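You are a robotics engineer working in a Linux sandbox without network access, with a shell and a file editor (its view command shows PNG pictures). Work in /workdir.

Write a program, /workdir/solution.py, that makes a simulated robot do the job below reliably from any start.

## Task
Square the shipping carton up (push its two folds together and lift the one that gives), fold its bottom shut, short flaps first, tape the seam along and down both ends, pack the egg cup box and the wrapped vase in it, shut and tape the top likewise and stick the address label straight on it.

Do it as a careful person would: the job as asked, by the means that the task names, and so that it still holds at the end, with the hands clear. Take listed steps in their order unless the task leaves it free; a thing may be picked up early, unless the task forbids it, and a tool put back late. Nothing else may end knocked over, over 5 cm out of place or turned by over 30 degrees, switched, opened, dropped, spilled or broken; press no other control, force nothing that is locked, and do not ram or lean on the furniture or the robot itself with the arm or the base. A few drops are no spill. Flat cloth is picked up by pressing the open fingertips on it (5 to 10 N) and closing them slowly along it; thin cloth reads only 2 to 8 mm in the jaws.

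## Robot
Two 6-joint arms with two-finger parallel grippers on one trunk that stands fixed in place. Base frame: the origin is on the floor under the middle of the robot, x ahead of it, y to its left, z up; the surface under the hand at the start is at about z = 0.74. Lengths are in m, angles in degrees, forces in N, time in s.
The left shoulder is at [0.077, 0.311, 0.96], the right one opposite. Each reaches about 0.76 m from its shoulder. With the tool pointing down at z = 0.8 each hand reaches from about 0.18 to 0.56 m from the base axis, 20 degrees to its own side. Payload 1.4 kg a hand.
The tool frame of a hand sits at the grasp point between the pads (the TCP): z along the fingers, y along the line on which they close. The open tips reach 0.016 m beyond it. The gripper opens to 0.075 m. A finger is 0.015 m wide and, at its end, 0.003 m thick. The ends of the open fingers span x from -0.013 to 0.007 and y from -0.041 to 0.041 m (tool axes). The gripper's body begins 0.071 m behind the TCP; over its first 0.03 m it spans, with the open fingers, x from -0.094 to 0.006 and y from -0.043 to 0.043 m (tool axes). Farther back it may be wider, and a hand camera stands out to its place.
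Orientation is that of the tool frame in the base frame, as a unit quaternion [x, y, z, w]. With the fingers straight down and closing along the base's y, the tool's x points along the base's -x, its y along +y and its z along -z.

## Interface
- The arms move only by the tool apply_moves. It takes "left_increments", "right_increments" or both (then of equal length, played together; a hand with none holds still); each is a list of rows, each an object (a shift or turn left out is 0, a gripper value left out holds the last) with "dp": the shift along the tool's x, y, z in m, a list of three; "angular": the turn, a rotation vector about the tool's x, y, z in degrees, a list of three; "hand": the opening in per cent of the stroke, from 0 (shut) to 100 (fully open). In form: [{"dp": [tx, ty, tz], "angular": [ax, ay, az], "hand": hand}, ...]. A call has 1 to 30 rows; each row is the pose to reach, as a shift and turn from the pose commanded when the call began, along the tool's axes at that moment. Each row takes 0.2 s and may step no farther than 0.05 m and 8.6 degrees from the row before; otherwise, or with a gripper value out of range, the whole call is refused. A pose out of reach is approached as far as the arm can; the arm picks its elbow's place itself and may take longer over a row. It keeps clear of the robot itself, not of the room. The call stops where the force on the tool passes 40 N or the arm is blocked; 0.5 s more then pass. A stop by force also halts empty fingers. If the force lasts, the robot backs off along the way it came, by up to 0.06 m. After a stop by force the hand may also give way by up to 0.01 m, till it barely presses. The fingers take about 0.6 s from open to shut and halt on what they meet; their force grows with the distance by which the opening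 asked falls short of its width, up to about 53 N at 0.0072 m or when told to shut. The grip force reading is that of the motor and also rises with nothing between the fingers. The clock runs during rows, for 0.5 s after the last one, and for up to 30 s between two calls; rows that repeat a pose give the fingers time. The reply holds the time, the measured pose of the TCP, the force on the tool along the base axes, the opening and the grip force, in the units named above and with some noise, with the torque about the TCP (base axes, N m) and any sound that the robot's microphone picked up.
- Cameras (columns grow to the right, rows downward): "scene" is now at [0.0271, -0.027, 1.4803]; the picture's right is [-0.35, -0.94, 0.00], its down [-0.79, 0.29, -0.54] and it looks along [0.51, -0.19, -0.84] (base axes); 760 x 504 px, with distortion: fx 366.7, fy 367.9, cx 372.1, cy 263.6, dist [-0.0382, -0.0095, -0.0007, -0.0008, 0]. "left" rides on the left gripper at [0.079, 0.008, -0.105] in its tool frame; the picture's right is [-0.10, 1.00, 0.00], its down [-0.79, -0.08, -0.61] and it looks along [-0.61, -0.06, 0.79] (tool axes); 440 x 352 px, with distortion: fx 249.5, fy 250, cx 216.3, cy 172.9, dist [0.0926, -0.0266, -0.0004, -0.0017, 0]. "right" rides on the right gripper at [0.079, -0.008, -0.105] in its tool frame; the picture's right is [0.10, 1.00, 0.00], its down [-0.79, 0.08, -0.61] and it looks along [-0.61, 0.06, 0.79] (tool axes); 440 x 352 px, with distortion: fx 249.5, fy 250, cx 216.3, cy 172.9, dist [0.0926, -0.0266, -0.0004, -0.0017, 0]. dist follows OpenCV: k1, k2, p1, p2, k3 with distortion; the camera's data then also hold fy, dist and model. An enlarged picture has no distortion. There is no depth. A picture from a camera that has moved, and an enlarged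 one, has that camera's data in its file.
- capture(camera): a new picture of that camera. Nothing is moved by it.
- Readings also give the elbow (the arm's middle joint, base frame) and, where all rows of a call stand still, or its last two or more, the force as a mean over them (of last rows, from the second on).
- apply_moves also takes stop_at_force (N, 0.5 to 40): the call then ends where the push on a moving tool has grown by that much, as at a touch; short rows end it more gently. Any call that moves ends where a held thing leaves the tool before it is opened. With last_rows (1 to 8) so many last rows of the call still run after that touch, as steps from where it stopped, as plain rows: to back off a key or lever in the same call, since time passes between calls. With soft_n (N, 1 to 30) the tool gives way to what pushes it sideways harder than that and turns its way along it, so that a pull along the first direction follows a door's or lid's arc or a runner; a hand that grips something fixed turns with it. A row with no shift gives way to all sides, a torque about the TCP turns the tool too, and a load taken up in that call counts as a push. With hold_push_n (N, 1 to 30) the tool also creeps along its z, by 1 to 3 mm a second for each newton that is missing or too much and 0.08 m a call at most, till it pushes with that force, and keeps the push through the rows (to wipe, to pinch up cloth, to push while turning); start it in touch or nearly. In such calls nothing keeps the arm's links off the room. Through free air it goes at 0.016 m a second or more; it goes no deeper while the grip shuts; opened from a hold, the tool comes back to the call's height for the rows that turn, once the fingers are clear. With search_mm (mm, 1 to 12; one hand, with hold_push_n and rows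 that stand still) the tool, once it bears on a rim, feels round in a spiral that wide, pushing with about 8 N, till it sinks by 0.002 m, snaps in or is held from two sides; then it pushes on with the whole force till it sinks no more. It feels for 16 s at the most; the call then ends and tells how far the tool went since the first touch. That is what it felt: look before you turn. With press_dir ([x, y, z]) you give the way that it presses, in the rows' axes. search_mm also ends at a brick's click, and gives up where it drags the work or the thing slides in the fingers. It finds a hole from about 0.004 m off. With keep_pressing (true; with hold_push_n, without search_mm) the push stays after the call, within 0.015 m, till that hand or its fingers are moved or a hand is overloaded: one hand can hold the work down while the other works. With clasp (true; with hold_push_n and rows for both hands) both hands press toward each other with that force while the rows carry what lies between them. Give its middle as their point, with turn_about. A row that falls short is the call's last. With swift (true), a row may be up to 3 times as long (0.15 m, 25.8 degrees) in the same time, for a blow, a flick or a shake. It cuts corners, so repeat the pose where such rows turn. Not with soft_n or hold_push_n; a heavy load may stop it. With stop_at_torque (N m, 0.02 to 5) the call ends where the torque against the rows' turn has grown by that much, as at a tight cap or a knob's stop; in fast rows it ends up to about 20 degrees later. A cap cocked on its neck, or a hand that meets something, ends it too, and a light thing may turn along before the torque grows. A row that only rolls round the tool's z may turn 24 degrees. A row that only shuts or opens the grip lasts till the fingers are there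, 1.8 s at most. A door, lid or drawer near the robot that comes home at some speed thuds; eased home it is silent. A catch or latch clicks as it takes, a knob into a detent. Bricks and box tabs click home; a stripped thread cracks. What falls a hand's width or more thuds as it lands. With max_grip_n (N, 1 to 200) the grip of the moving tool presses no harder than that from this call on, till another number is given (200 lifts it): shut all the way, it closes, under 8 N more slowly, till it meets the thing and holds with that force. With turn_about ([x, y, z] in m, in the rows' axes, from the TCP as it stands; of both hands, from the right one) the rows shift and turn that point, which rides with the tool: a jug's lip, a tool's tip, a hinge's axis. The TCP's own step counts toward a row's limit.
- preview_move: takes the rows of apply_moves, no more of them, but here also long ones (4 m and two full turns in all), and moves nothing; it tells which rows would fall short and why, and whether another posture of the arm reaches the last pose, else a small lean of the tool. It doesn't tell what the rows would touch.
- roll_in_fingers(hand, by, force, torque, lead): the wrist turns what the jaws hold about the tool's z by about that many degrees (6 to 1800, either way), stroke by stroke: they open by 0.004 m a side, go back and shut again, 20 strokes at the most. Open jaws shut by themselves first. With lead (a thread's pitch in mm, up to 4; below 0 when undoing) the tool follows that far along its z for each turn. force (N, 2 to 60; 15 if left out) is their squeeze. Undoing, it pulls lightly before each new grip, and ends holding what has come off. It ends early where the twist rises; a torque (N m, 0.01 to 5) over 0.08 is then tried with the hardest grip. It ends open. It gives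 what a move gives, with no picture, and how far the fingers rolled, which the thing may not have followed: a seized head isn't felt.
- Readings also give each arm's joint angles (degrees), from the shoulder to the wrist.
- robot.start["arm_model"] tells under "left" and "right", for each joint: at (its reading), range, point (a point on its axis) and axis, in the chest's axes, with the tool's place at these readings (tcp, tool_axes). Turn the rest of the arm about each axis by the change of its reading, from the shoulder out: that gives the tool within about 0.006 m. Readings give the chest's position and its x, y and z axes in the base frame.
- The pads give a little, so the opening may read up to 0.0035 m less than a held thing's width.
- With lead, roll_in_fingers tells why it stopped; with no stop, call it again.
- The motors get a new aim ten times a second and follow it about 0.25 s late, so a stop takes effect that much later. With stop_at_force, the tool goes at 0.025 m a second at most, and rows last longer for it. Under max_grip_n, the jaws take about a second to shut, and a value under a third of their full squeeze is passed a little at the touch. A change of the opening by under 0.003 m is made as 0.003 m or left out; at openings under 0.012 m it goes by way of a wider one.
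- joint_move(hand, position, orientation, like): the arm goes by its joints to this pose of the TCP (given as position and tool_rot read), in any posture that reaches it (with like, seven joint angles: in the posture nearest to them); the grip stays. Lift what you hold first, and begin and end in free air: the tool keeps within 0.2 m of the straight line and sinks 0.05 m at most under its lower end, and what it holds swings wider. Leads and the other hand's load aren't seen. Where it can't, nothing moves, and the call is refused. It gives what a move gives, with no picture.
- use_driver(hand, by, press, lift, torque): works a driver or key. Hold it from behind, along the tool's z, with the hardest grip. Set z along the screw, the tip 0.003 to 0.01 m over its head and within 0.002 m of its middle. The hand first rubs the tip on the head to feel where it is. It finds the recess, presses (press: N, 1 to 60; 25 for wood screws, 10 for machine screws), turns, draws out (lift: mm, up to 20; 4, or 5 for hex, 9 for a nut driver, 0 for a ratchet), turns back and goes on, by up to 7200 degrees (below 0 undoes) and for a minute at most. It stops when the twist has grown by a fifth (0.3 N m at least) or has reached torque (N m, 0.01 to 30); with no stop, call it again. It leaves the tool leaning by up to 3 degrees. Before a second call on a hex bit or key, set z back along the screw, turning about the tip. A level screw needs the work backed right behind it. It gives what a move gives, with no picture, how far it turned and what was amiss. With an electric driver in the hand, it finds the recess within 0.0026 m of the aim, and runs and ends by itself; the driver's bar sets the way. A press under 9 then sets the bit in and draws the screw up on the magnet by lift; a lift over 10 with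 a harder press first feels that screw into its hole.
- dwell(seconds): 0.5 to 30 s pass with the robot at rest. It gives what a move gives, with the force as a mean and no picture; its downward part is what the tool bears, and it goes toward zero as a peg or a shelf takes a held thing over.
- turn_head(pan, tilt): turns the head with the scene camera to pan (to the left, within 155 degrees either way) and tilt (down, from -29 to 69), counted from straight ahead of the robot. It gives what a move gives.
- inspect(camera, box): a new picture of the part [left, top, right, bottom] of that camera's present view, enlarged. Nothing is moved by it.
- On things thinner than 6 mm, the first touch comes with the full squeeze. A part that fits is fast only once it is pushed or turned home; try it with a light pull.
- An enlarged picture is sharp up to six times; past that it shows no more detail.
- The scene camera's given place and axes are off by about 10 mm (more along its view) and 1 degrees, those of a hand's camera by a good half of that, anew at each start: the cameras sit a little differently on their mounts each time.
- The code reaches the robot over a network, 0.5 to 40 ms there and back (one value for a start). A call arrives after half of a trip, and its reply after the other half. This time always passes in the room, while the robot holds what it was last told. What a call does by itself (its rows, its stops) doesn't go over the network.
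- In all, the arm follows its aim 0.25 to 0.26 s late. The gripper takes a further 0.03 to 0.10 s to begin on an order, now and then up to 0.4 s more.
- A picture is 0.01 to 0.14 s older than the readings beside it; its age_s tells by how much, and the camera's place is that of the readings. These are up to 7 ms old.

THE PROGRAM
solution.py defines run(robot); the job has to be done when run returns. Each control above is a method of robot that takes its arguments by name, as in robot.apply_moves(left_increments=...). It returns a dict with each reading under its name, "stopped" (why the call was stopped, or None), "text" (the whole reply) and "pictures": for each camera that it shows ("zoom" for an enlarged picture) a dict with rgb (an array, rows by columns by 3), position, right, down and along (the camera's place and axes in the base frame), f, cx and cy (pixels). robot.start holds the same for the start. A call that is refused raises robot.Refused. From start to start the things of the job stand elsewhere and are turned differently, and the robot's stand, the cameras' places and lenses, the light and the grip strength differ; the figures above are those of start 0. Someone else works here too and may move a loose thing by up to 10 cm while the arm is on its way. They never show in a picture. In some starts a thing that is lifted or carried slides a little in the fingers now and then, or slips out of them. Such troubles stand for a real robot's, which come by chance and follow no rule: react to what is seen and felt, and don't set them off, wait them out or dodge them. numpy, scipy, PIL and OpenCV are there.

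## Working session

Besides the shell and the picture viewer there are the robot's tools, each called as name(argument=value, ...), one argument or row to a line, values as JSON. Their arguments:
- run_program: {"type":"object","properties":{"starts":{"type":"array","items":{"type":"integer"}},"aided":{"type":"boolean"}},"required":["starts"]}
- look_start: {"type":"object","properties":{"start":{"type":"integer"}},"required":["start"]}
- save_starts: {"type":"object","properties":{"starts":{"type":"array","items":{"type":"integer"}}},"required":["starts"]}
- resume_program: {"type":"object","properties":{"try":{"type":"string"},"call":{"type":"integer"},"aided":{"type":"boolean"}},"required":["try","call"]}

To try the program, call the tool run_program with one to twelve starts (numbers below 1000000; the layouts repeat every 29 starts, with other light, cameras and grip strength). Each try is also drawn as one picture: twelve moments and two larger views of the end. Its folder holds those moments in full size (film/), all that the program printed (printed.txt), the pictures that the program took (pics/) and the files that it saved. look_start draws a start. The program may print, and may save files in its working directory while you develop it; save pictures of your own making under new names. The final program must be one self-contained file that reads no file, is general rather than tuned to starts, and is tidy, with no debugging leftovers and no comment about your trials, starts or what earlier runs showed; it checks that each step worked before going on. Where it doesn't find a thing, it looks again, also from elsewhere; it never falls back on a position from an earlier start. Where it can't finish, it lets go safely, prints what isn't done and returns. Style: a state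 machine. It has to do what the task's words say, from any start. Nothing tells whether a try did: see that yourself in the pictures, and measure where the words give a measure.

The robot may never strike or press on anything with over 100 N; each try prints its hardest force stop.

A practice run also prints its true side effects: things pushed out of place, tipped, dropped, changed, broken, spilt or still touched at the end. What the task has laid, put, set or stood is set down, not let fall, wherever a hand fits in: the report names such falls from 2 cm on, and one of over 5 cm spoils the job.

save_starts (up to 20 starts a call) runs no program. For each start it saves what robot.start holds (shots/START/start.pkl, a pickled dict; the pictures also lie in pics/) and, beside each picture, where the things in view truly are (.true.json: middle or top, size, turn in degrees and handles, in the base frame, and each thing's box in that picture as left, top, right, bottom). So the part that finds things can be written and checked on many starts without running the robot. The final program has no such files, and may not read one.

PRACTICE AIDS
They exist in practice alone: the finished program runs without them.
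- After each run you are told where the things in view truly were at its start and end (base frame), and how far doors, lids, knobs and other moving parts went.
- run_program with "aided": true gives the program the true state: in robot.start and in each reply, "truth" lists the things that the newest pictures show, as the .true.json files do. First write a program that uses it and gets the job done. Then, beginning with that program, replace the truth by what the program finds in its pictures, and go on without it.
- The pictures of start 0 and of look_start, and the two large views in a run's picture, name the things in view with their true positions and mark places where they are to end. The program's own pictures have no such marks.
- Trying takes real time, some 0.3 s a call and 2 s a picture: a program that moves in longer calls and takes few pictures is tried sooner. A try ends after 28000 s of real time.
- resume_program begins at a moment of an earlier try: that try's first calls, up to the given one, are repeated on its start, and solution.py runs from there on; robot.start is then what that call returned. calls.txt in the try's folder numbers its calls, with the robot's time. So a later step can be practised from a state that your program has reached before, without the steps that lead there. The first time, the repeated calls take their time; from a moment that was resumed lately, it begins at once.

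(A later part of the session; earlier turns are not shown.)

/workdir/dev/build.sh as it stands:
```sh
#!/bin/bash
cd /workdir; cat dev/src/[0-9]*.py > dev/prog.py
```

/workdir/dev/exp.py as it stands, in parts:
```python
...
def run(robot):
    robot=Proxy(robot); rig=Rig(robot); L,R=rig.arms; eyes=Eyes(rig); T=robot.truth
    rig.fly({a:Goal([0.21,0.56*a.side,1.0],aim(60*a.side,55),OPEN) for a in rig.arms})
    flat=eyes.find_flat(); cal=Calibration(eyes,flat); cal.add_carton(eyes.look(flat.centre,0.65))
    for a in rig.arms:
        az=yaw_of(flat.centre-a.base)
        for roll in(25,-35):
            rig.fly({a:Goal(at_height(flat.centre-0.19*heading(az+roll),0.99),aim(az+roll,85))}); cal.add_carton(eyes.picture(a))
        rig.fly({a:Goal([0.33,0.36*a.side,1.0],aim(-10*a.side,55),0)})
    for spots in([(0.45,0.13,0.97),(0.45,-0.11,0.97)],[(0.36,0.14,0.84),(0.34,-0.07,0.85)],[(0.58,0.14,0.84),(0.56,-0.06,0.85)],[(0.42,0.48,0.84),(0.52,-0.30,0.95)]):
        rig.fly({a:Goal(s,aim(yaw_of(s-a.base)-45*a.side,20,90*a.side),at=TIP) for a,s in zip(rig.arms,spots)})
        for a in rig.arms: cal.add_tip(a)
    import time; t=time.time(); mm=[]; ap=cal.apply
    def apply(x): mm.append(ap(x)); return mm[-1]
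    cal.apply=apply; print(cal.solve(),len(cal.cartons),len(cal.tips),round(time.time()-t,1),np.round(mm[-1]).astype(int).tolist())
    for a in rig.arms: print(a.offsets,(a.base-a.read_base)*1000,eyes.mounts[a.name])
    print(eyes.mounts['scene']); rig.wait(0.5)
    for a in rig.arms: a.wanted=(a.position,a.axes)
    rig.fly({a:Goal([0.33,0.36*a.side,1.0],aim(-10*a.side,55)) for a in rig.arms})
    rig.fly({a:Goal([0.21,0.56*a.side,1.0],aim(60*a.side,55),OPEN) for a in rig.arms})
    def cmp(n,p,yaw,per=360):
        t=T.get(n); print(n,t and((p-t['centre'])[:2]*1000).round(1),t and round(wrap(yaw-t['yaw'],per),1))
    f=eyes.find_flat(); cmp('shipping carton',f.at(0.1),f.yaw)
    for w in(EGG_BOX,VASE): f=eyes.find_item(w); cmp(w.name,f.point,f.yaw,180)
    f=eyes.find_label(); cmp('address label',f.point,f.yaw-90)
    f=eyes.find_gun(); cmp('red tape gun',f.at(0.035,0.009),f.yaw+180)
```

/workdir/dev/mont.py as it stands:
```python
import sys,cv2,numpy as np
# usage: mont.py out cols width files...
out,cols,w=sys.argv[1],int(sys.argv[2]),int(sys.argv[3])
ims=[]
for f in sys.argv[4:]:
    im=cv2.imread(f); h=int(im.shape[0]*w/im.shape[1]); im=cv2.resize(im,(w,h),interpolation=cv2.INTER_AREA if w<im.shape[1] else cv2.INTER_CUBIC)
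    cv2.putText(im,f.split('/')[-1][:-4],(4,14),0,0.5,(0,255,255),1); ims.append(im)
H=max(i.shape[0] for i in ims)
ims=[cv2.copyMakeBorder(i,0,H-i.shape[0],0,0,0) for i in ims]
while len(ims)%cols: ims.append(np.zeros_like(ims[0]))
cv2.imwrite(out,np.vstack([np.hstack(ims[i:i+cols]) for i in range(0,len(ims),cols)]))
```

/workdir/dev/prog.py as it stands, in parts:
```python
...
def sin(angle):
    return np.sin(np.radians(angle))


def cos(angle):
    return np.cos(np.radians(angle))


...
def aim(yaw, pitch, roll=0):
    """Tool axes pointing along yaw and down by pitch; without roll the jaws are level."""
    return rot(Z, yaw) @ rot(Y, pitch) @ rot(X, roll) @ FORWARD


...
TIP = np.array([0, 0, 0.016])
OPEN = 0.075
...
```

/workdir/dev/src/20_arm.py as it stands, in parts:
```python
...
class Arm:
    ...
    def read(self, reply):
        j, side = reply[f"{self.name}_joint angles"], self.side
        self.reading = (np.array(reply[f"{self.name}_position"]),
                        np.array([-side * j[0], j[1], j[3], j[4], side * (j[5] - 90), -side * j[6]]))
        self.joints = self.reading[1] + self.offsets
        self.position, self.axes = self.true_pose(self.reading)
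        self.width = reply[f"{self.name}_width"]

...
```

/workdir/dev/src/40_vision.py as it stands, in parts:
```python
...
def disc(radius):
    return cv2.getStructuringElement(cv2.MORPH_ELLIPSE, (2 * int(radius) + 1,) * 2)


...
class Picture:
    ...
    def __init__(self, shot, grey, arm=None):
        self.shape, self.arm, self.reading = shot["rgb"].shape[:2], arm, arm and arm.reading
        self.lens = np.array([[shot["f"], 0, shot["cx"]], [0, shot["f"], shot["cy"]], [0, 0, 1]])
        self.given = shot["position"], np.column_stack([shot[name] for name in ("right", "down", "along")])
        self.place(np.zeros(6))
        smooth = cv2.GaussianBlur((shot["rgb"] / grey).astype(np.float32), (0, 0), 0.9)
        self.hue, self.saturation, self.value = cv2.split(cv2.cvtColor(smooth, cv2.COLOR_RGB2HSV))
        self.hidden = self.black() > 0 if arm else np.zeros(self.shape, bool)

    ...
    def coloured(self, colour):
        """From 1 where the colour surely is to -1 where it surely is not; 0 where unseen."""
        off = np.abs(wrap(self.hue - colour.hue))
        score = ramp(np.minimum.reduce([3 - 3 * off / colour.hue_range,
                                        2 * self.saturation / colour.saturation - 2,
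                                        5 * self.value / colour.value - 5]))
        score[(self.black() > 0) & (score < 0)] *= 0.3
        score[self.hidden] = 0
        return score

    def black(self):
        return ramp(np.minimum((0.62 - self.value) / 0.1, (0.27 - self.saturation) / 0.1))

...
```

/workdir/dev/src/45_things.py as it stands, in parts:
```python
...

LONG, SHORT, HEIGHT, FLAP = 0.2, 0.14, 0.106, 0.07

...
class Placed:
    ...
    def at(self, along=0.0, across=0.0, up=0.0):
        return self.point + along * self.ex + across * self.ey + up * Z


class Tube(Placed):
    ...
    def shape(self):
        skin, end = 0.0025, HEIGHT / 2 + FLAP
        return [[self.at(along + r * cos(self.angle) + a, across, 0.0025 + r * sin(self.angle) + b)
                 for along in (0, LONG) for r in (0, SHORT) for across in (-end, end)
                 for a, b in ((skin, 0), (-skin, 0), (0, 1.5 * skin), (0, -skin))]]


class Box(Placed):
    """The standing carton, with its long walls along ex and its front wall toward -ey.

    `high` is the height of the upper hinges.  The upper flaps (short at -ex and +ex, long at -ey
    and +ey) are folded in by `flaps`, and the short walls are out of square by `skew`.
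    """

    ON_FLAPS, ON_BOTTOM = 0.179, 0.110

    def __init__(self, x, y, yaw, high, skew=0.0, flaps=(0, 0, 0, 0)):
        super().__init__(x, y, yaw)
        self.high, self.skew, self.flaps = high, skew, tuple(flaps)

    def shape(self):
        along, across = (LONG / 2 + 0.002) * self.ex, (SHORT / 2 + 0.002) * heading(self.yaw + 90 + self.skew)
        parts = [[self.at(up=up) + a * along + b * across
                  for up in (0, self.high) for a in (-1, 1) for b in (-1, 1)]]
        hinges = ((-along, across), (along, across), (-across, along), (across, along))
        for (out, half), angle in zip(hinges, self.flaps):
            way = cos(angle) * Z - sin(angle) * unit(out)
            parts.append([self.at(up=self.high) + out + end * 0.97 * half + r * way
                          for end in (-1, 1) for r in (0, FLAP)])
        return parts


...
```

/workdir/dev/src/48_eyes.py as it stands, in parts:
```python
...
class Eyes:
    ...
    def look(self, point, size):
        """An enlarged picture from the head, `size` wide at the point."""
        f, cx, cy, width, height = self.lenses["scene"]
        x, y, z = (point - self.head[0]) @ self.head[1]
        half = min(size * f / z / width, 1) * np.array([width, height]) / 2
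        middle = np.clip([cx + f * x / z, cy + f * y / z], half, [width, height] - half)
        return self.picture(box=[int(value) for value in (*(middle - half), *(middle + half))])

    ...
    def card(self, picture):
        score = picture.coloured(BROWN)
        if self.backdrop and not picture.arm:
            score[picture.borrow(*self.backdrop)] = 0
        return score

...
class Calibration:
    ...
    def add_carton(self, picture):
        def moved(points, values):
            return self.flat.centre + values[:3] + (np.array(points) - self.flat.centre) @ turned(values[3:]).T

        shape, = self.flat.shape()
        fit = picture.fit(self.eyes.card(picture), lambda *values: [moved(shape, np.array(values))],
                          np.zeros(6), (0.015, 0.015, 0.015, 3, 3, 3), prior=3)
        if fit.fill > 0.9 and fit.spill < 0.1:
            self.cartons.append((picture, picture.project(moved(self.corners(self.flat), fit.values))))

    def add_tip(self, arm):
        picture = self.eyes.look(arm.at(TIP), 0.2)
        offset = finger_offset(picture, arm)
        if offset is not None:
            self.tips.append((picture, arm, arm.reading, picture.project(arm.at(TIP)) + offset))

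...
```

View /workdir/tmp/c.png

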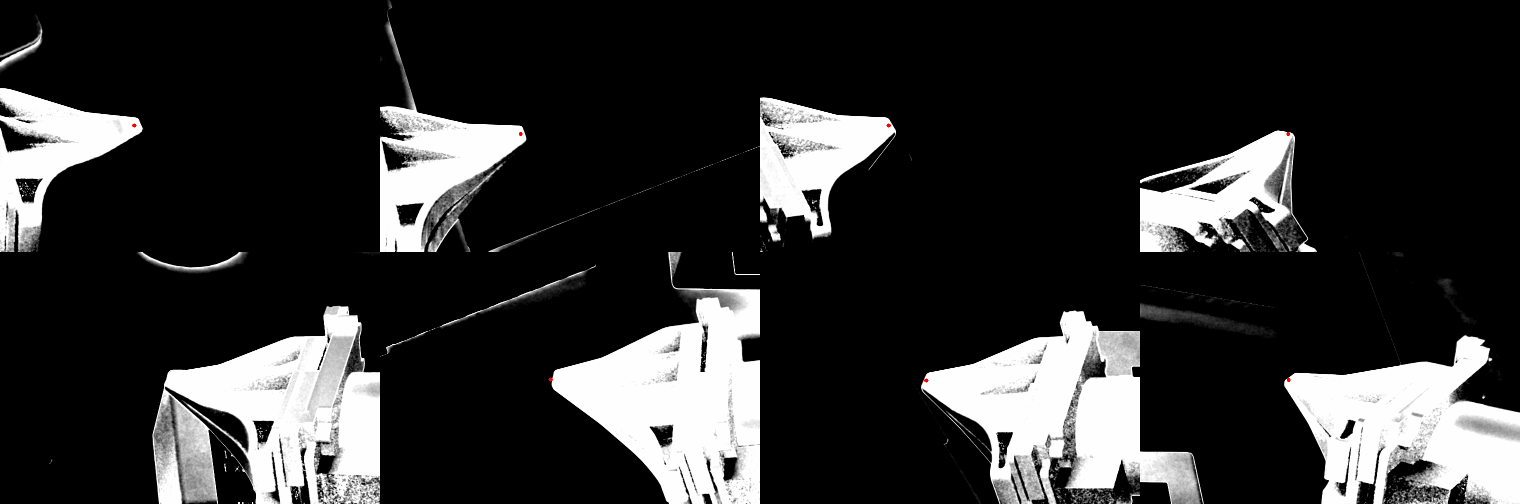

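```bash
cd /workdir; rm tmp/c.png; python3 dev/mont.py tmp/c.png 4 440 $(for s in 6 9; do ls runs/090_start$s/pics/*zoom.png | sed -n 4,7p; done)
```

```text
(no output)
```

View /workdir/tmp/c.png

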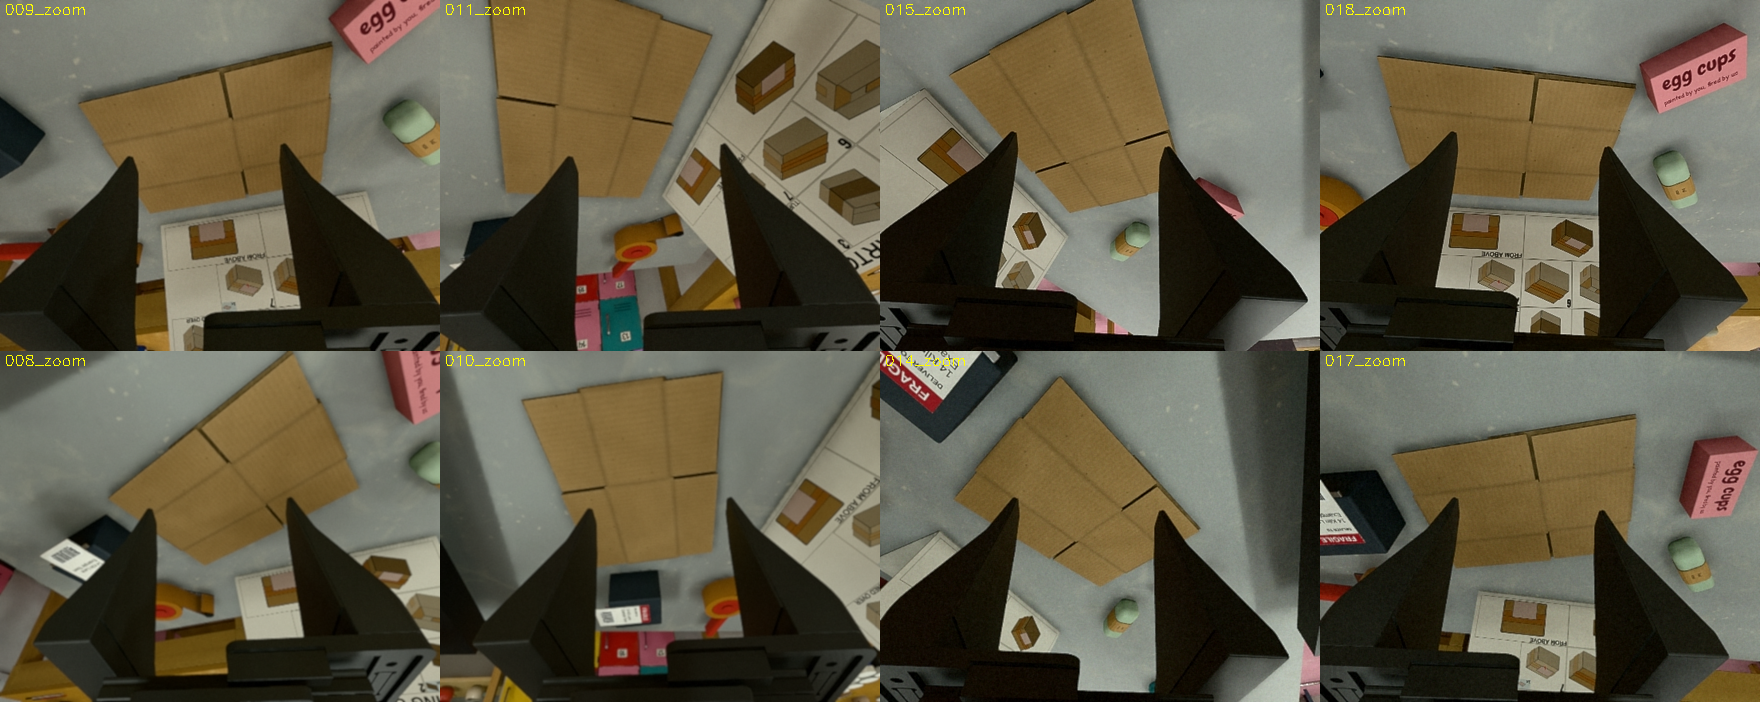

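```bash
cd /workdir/dev/src; python3 - <<'E'
s=open('40_vision.py').read()
s=s.replace('''        score[(self.black() > 0) & (score < 0)] *= 0.3
''','''        score[self.black() > 0] = -0.3
''')
s=s.replace("(0.27 - self.saturation) / 0.1))","(0.12 - self.saturation * self.value) / 0.04))")
s=s.replace("self.hidden = self.black() > 0 if arm else np.zeros(self.shape, bool)","""self.hidden = np.zeros(self.shape, bool)
        if arm:
            self.hidden = cv2.dilate(((self.black() > 0) & (self.value < 0.45)).astype(np.uint8), disc(2)) > 0""")
open('40_vision.py','w').write(s)
s=open('45_things.py').read()
a=s.index("        skin, end ="); b=s.index("class Box")
s=s[:a]+'''        side = cos(self.angle) * self.ex + sin(self.angle) * Z
        fold, walls, flaps = self.at(up=CARD), [], []
        for way, length in ((self.ex, LONG), (side, SHORT), (-self.ex, LONG), (-side, SHORT)):
            outer = fold + CARD * np.cross(self.ey, way)
            for part, more, half in ((walls, 0.002, HEIGHT / 2), (flaps, -0.002, HEIGHT / 2 + FLAP)):
                part += [outer + along * way + across * self.ey
                         for along in (-more, length + more) for across in (-half, half)]
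            fold = fold + length * way
        return [walls, flaps]


'''+s[b:]
s=s.replace("LONG, SHORT, HEIGHT, FLAP = 0.2, 0.14, 0.106, 0.07","LONG, SHORT, HEIGHT, FLAP, CARD = 0.2, 0.14, 0.106, 0.07, 0.0037")
open('45_things.py','w').write(s)
s=open('48_eyes.py').read()
s=s.replace('''        shape, = self.flat.shape()
        fit = picture.fit(self.eyes.card(picture), lambda *values: [moved(shape, np.array(values))],''','''        parts = self.flat.shape()
        fit = picture.fit(self.eyes.card(picture), lambda *values: moved(parts, np.array(values)),''')
s=s.replace('''    def add_tip(self, arm):
        picture = self.eyes.look(arm.at(TIP), 0.2)
''','''    def add_tip(self, picture, arm):
''')
open('48_eyes.py','w').write(s)
s=open('../exp.py').read()
s=s.replace("aim(60*a.side,55),OPEN) for a in rig.arms})\n    flat","aim(60*a.side,55),0) for a in rig.arms})\n    flat")
s=s.replace("cal.add_carton(eyes.picture(a))","p=eyes.picture(a); cal.add_carton(p); cal.add_tip(p,a)").replace("cal.add_tip(a)","cal.add_tip(eyes.look(a.at(TIP),0.2),a)").replace("flat.centre-0.19*","flat.centre-0.2*")
s=s.replace("    print(eyes.mounts['scene']);","    globals().update(cal=cal,eyes=eyes,rig=rig); print(eyes.mounts['scene']);")
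open('../exp.py','w').write(s)
E
cd ..; ./build.sh
```

```text
(no output)
```

run_program(
  starts=[6,9,11,26],
  aided=true,
)

```text
start 6: the program ran to its end; ended at 48 s after 40 calls; force stops 0; side effects: none; picture: runs/091_start6/film.png
truly, at the start (base frame, m): egg cup box middle [0.386, 0.19, 0.763], turned 121.0 degrees; shipping carton inside top [0.483, 0.034, 0.813], turned -95.0 degrees; wrapped vase middle [0.583, 0.255, 0.762], turned 35.0 degrees; address label middle [0.345, -0.354, 0.815], turned -78.0 degrees; shipping carton back bottom flap middle [0.429, -0.102, 0.751], turned to 0.0 degrees (shut 90.0, open 0.0); shipping carton front bottom flap middle [0.442, 0.037, 0.742], turned to 0.0 degrees (shut 90.0, open 0.0); shipping carton back wall middle [0.518, -0.11, 0.751], turned to 178.0 degrees (shut 90.0, open 0.0); shipping carton left bottom flap middle [0.448, 0.067, 0.748], turned to 0.0 degrees (shut 90.0, open 0.0); label feeder middle [0.371, -0.349, 0.777], turned -78.0 degrees; shipping carton left wall middle [0.533, 0.059, 0.748], turned to 2.0 degrees (shut 90.0, open 0.0); shipping carton back top flap middle [0.606, -0.118, 0.751], turned to 0.0 degrees (shut 90.0, open 0.0); shipping carton front top flap middle [0.619, 0.021, 0.742], turned to 0.0 degrees (shut 90.0, open 0.0); shipping carton left top flap middle [0.618, 0.052, 0.748], turned to 0.0 degrees (shut 90.0, open 0.0)
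truly, at the end (base frame, m): egg cup box middle [0.386, 0.19, 0.763], turned 121.0 degrees; shipping carton inside top [0.483, 0.034, 0.813], turned -95.0 degrees; wrapped vase middle [0.583, 0.255, 0.762], turned 35.0 degrees; address label middle [0.345, -0.354, 0.815], turned -78.0 degrees; label feeder middle [0.371, -0.349, 0.777], turned -78.0 degrees
truly, parts that move: shipping carton back bottom flap turns from 90 (shut) to 0 (open) degrees: 0 at the start, 0 to 0 on the way, 0 at the end; shipping carton front bottom flap turns from 90 (shut) to 0 (open) degrees: 0 at the start, 0 to 0 on the way, 0 at the end; shipping carton back wall turns from 90 (shut) to 0 (open) degrees: 178 at the start, 178 to 178 on the way, 178 at the end; shipping carton left bottom flap turns from 90 (shut) to 0 (open) degrees: 0 at the start, 0 to 0 on the way, 0 at the end; shipping carton left wall turns from 90 (shut) to 0 (open) degrees: 2 at the start, 2 to 2 on the way, 2 at the end; shipping carton back top flap turns from 90 (shut) to 0 (open) degrees: 0 at the start, 0 to 0 on the way, 0 at the end; shipping carton front top flap turns from 90 (shut) to 0 (open) degrees: 0 at the start, 0 to 0 on the way, 0 at the end; shipping carton left top flap turns from 90 (shut) to 0 (open) degrees: 0 at the start, 0 to 0 on the way, 0 at the end
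True 5 10 1.9 [0, 0, -1, -1, 0, 0, -1, 1, 1, 1, 0, 1, 0, 0, 0, -2, -7, 0, -6, -3, 1, 0, 1, 2, -1, -2, 0, 3, 0, -1, 2, 0, 1, 1, 0, 0, -2, 1, 0, -1, 2, -1, -55, -71, 0, 0, 1, 0, -3, 2, -1, -1, 1, 1, 1, 0, 0, 1, 1, -2]
[0.074 0.014 0.155 1.402 0.662 1.65 ] [ 7.645 -2.594  0.546] [ 0.004 -0.011  0.008 -0.407  0.111  0.583]
[ 0.007 -0.091  0.041 -3.     0.437 -1.165] [-13.416  -3.909   1.549] [ 0.002 -0.003  0.009 -0.664 -0.177 -0.483]
[ 0.001  0.004 -0.007 -0.269  0.487  0.635]
shipping carton [-0.5 -1.2] 0.9
egg cup box [0.8 0.5] -0.2
wrapped vase [2.9 1.9] 0.1
address label [-0.5 -3.6] -0.4
red tape gun [-0.3 -0.6] 0.0

start 9: the program ran to its end; ended at 48 s after 40 calls; force stops 0; side effects: none; picture: runs/091_start9/film.png
truly, at the start (base frame, m): shipping carton middle [0.442, 0.008, 0.742], turned -73.0 degrees; egg cup box middle [0.359, 0.194, 0.763], turned 15.0 degrees; shipping carton inside top [0.397, -0.006, 0.813], turned -73.0 degrees; wrapped vase middle [0.534, 0.256, 0.762], turned 42.0 degrees; address label middle [0.462, -0.341, 0.815], turned -78.0 degrees; shipping carton back bottom flap middle [0.398, -0.152, 0.751], turned to 0.0 degrees (shut 90.0, open 0.0); shipping carton left bottom flap middle [0.352, 0.012, 0.748], turned to 0.0 degrees (shut 90.0, open 0.0); shipping carton front bottom flap middle [0.357, -0.018, 0.742], turned to 0.0 degrees (shut 90.0, open 0.0); shipping carton left wall middle [0.434, 0.037, 0.748], turned to 2.0 degrees (shut 90.0, open 0.0); shipping carton back wall middle [0.483, -0.126, 0.751], turned to 178.0 degrees (shut 90.0, open 0.0); shipping carton left top flap middle [0.515, 0.061, 0.748], turned to 0.0 degrees (shut 90.0, open 0.0); shipping carton front top flap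 middle [0.527, 0.034, 0.742], turned to 0.0 degrees (shut 90.0, open 0.0); shipping carton back top flap middle [0.568, -0.1, 0.751], turned to 0.0 degrees (shut 90.0, open 0.0); label feeder middle [0.487, -0.336, 0.777], turned -78.0 degrees
truly, at the end (base frame, m): shipping carton middle [0.442, 0.008, 0.742], turned -73.0 degrees; egg cup box middle [0.359, 0.194, 0.763], turned 15.0 degrees; shipping carton inside top [0.397, -0.006, 0.813], turned -73.0 degrees; wrapped vase middle [0.534, 0.256, 0.762], turned 42.0 degrees; address label middle [0.462, -0.341, 0.815], turned -78.0 degrees; label feeder middle [0.487, -0.336, 0.777], turned -78.0 degrees
truly, parts that move: shipping carton back bottom flap turns from 90 (shut) to 0 (open) degrees: 0 at the start, 0 to 0 on the way, 0 at the end; shipping carton left bottom flap turns from 90 (shut) to 0 (open) degrees: 0 at the start, 0 to 0 on the way, 0 at the end; shipping carton front bottom flap turns from 90 (shut) to 0 (open) degrees: 0 at the start, 0 to 0 on the way, 0 at the end; shipping carton left wall turns from 90 (shut) to 0 (open) degrees: 2 at the start, 2 to 2 on the way, 2 at the end; shipping carton back wall turns from 90 (shut) to 0 (open) degrees: 178 at the start, 178 to 178 on the way, 178 at the end; shipping carton left top flap turns from 90 (shut) to 0 (open) degrees: 0 at the start, 0 to 0 on the way, 0 at the end; shipping carton front top flap turns from 90 (shut) to 0 (open) degrees: 0 at the start, 0 to 0 on the way, 0 at the end; shipping carton back top flap turns from 90 (shut) to 0 (open) degrees: 0 at the start, 0 to 0 on the way, 0 at the end
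True 5 12 1.7 [0, 0, -1, -1, 1, 0, 0, 0, 1, 0, 1, 2, -2, -1, -2, 0, -2, 2, -2, 0, 2, -1, 2, 0, 1, 2, -2, -7, 2, 1, -1, -1, -1, 0, 1, 0, -2, 2, 2, 0, 60, -77, 61, -78, 0, -2, -1, 0, 2, 0, -4, -1, 0, -4, 0, 0, 1, 0, 2, -1, -1, 2, -1, 12]
[-0.158  0.064  0.646 -3.485  1.329 -1.15 ] [-11.485   0.946   7.096] [-0.007  0.002 -0.006  1.031  0.028  0.474]
[ 0.148  0.437  0.291  0.92  -0.248 -4.651] [4.606 3.03  4.423] [ 0.001 -0.011  0.    -0.311  0.933  0.076]
[ 0.003 -0.013 -0.015 -1.84  -0.69   0.08 ]
shipping carton [-2.7  2.5] 0.2
egg cup box [-0.6  4.8] 0.2
wrapped vase [0.1 4.6] 0.5
address label [-2.8  1.2] 0.2
red tape gun [-5.2  3.7] -0.9

start 11: the program ran to its end; ended at 47 s after 40 calls; force stops 0; side effects: none; picture: runs/091_start11/film.png
truly, at the start (base frame, m): shipping carton middle [0.301, 0.059, 0.742], turned -13.0 degrees; egg cup box middle [0.359, 0.269, 0.763], turned 95.0 degrees; shipping carton inside top [0.29, 0.013, 0.813], turned -13.0 degrees; wrapped vase middle [0.599, 0.219, 0.762], turned -48.0 degrees; address label middle [0.368, -0.273, 0.815], turned -110.0 degrees; shipping carton left bottom flap middle [0.252, -0.016, 0.748], turned to 0.0 degrees (shut 90.0, open 0.0); shipping carton front bottom flap middle [0.28, -0.027, 0.742], turned to 0.0 degrees (shut 90.0, open 0.0); shipping carton left wall middle [0.271, 0.066, 0.748], turned to 2.0 degrees (shut 90.0, open 0.0); shipping carton back bottom flap middle [0.416, -0.059, 0.751], turned to 0.0 degrees (shut 90.0, open 0.0); shipping carton left top flap middle [0.291, 0.149, 0.748], turned to 0.0 degrees (shut 90.0, open 0.0); shipping carton back wall middle [0.437, 0.027, 0.751], turned to 178.0 degrees (shut 90.0, open 0.0); shipping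 carton front top flap middle [0.321, 0.146, 0.742], turned to 0.0 degrees (shut 90.0, open 0.0); shipping carton back top flap middle [0.457, 0.113, 0.751], turned to 0.0 degrees (shut 90.0, open 0.0); label feeder middle [0.393, -0.282, 0.777], turned -110.0 degrees
truly, at the end (base frame, m): shipping carton middle [0.301, 0.059, 0.742], turned -13.0 degrees; egg cup box middle [0.359, 0.269, 0.763], turned 95.0 degrees; shipping carton inside top [0.29, 0.013, 0.813], turned -13.0 degrees; wrapped vase middle [0.599, 0.219, 0.762], turned -48.0 degrees; address label middle [0.368, -0.273, 0.815], turned -110.0 degrees; label feeder middle [0.393, -0.282, 0.777], turned -110.0 degrees
truly, parts that move: shipping carton left bottom flap turns from 90 (shut) to 0 (open) degrees: 0 at the start, 0 to 0 on the way, 0 at the end; shipping carton front bottom flap turns from 90 (shut) to 0 (open) degrees: 0 at the start, 0 to 0 on the way, 0 at the end; shipping carton left wall turns from 90 (shut) to 0 (open) degrees: 2 at the start, 2 to 2 on the way, 2 at the end; shipping carton back bottom flap turns from 90 (shut) to 0 (open) degrees: 0 at the start, 0 to 0 on the way, 0 at the end; shipping carton left top flap turns from 90 (shut) to 0 (open) degrees: 0 at the start, 0 to 0 on the way, 0 at the end; shipping carton back wall turns from 90 (shut) to 0 (open) degrees: 178 at the start, 178 to 178 on the way, 178 at the end; shipping carton front top flap turns from 90 (shut) to 0 (open) degrees: 0 at the start, 0 to 0 on the way, 0 at the end; shipping carton back top flap turns from 90 (shut) to 0 (open) degrees: 0 at the start, 0 to 0 on the way, 0 at the end
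False 5 12 2.0 [1, 5, -1, 6, 1, -4, -3, -3, 0, -20, 10, -26, 7, -17, 11, -23, -24, 2, -32, -6, -14, -15, -21, -22, -6, 23, -20, 23, 3, 1, -20, 13, 24, -5, 21, 6, 7, -8, 6, 0, 54, -74, -1, -6, -3, -6, -2, -4, 2, -18, -10, -20, -2, -13, -8, -21, -5, -18, -7, -21, -24, -10, -13, -21]
[0. 0. 0. 0. 0. 0.] [ 0.  0. -0.] [0. 0. 0. 0. 0. 0.]
[0. 0. 0. 0. 0. 0.] [ 0. -0. -0.] [0. 0. 0. 0. 0. 0.]
[0. 0. 0. 0. 0. 0.]
shipping carton [-18.6  -2.7] -0.6
egg cup box [-15.1  -7.1] -1.0
wrapped vase [-21.6 -10.5] -0.4
address label [-18.8   0.6] -0.0
red tape gun [-26.2   4.4] 0.1

start 26: the program crashed; ended at 14 s after 10 calls; force stops 0; side effects: none; picture: runs/091_start26/film.png
truly, at the start (base frame, m): shipping carton middle [0.5, 0.148, 0.742], turned -67.0 degrees; egg cup box middle [0.506, 0.341, 0.763], turned 75.0 degrees; shipping carton inside top [0.457, 0.13, 0.813], turned -67.0 degrees; wrapped vase middle [0.688, 0.342, 0.762], turned -55.0 degrees; address label middle [0.489, -0.226, 0.815], turned -92.0 degrees; shipping carton left bottom flap middle [0.41, 0.143, 0.748], turned to 0.0 degrees (shut 90.0, open 0.0); shipping carton left wall middle [0.489, 0.176, 0.748], turned to 2.0 degrees (shut 90.0, open 0.0); shipping carton front bottom flap middle [0.419, 0.113, 0.742], turned to 0.0 degrees (shut 90.0, open 0.0); shipping carton back bottom flap middle [0.473, -0.016, 0.751], turned to 0.0 degrees (shut 90.0, open 0.0); shipping carton left top flap middle [0.567, 0.209, 0.748], turned to 0.0 degrees (shut 90.0, open 0.0); shipping carton right bottom flap middle [0.488, -0.042, 0.744], turned to -0.0 degrees (shut 90.0, open 0.0); shipping carton front top flap middle [0.582, 0.182, 0.742], turned to 0.0 degrees (shut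 90.0, open 0.0); label feeder middle [0.515, -0.227, 0.777], turned -92.0 degrees; shipping carton back wall middle [0.555, 0.019, 0.751], turned to 178.0 degrees (shut 90.0, open 0.0); shipping carton back top flap middle [0.637, 0.054, 0.751], turned to 0.0 degrees (shut 90.0, open 0.0)
truly, at the end (base frame, m): shipping carton middle [0.5, 0.148, 0.742], turned -67.0 degrees; egg cup box middle [0.506, 0.341, 0.763], turned 75.0 degrees; shipping carton inside top [0.457, 0.13, 0.813], turned -67.0 degrees; wrapped vase middle [0.688, 0.342, 0.762], turned -55.0 degrees; address label middle [0.489, -0.226, 0.815], turned -92.0 degrees; shipping carton left bottom flap middle [0.41, 0.143, 0.748], turned to 0.0 degrees (shut 90.0, open 0.0); shipping carton left wall middle [0.489, 0.176, 0.748], turned to 2.0 degrees (shut 90.0, open 0.0); shipping carton front bottom flap middle [0.419, 0.113, 0.742], turned to 0.0 degrees (shut 90.0, open 0.0); shipping carton left top flap middle [0.567, 0.209, 0.748], turned to 0.0 degrees (shut 90.0, open 0.0); shipping carton front top flap middle [0.582, 0.182, 0.742], turned to 0.0 degrees (shut 90.0, open 0.0)
truly, parts that move: shipping carton left bottom flap turns from 90 (shut) to 0 (open) degrees: 0 at the start, 0 to 0 on the way, 0 at the end; shipping carton left wall turns from 90 (shut) to 0 (open) degrees: 2 at the start, 2 to 2 on the way, 2 at the end; shipping carton front bottom flap turns from 90 (shut) to 0 (open) degrees: 0 at the start, 0 to 0 on the way, 0 at the end; shipping carton back bottom flap turns from 90 (shut) to 0 (open) degrees: 0 at the start, 0 to 0 on the way, 0 at the end; shipping carton left top flap turns from 90 (shut) to 0 (open) degrees: 0 at the start, 0 to 0 on the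 way, 0 at the end; shipping carton right bottom flap turns from 90 (shut) to 0 (open) degrees: -0 at the start, -0 to -0 on the way, -0 at the end; shipping carton front top flap turns from 90 (shut) to 0 (open) degrees: 0 at the start, 0 to 0 on the way, 0 at the end; shipping carton back wall turns from 90 (shut) to 0 (open) degrees: 178 at the start, 178 to 178 on the way, 178 at the end
Traceback (most recent call last):
  File "solution.py", line 5, in run
    exp.run(robot)
    ~~~~~~~^^^^^^^
  File "/workdir/dev/exp.py", line 10, in run
    rig.fly({a:Goal(at_height(flat.centre-0.2*heading(az+roll),0.99),aim(az+roll,85))}); p=eyes.picture(a); cal.add_carton(p); cal.add_tip(p,a)
    ~~~~~~~^^^^^^^^^^^^^^^^^^^^^^^^^^^^^^^^^^^^^^^^^^^^^^^^^^^^^^^^^^^^^^^^^^^^^^^^^^^^
  File "/workdir/dev/prog.py", line 383, in fly
    self.move(*legs, speed=0.22, turn=40, by_joints=True)
    ~~~~~~~~~^^^^^^^^^^^^^^^^^^^^^^^^^^^^^^^^^^^^^^^^^^^^
  File "/workdir/dev/prog.py", line 315, in move
    paths = {arm: Path(arm, *plan[arm], leg.get(arm, Goal(push=None)), by_joints)
                  ~~~~^^^^^^^^^^^^^^^^^^^^^^^^^^^^^^^^^^^^^^^^^^^^^^^^^^^^^^^^^^^
  File "/workdir/dev/prog.py", line 423, in __init__
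    self.joints = arm.joints_for(*start), arm.joints_for(*self.end)
                                          ~~~~~~~~~~~~~~^^^^^^^^^^^
  File "/workdir/dev/prog.py", line 214, in joints_for
    raise Trouble(f"the {self.name} hand cannot reach {np.round(position, 2)}")
prog.Trouble: the right hand cannot reach [ 0.45 -0.08  0.99]
```

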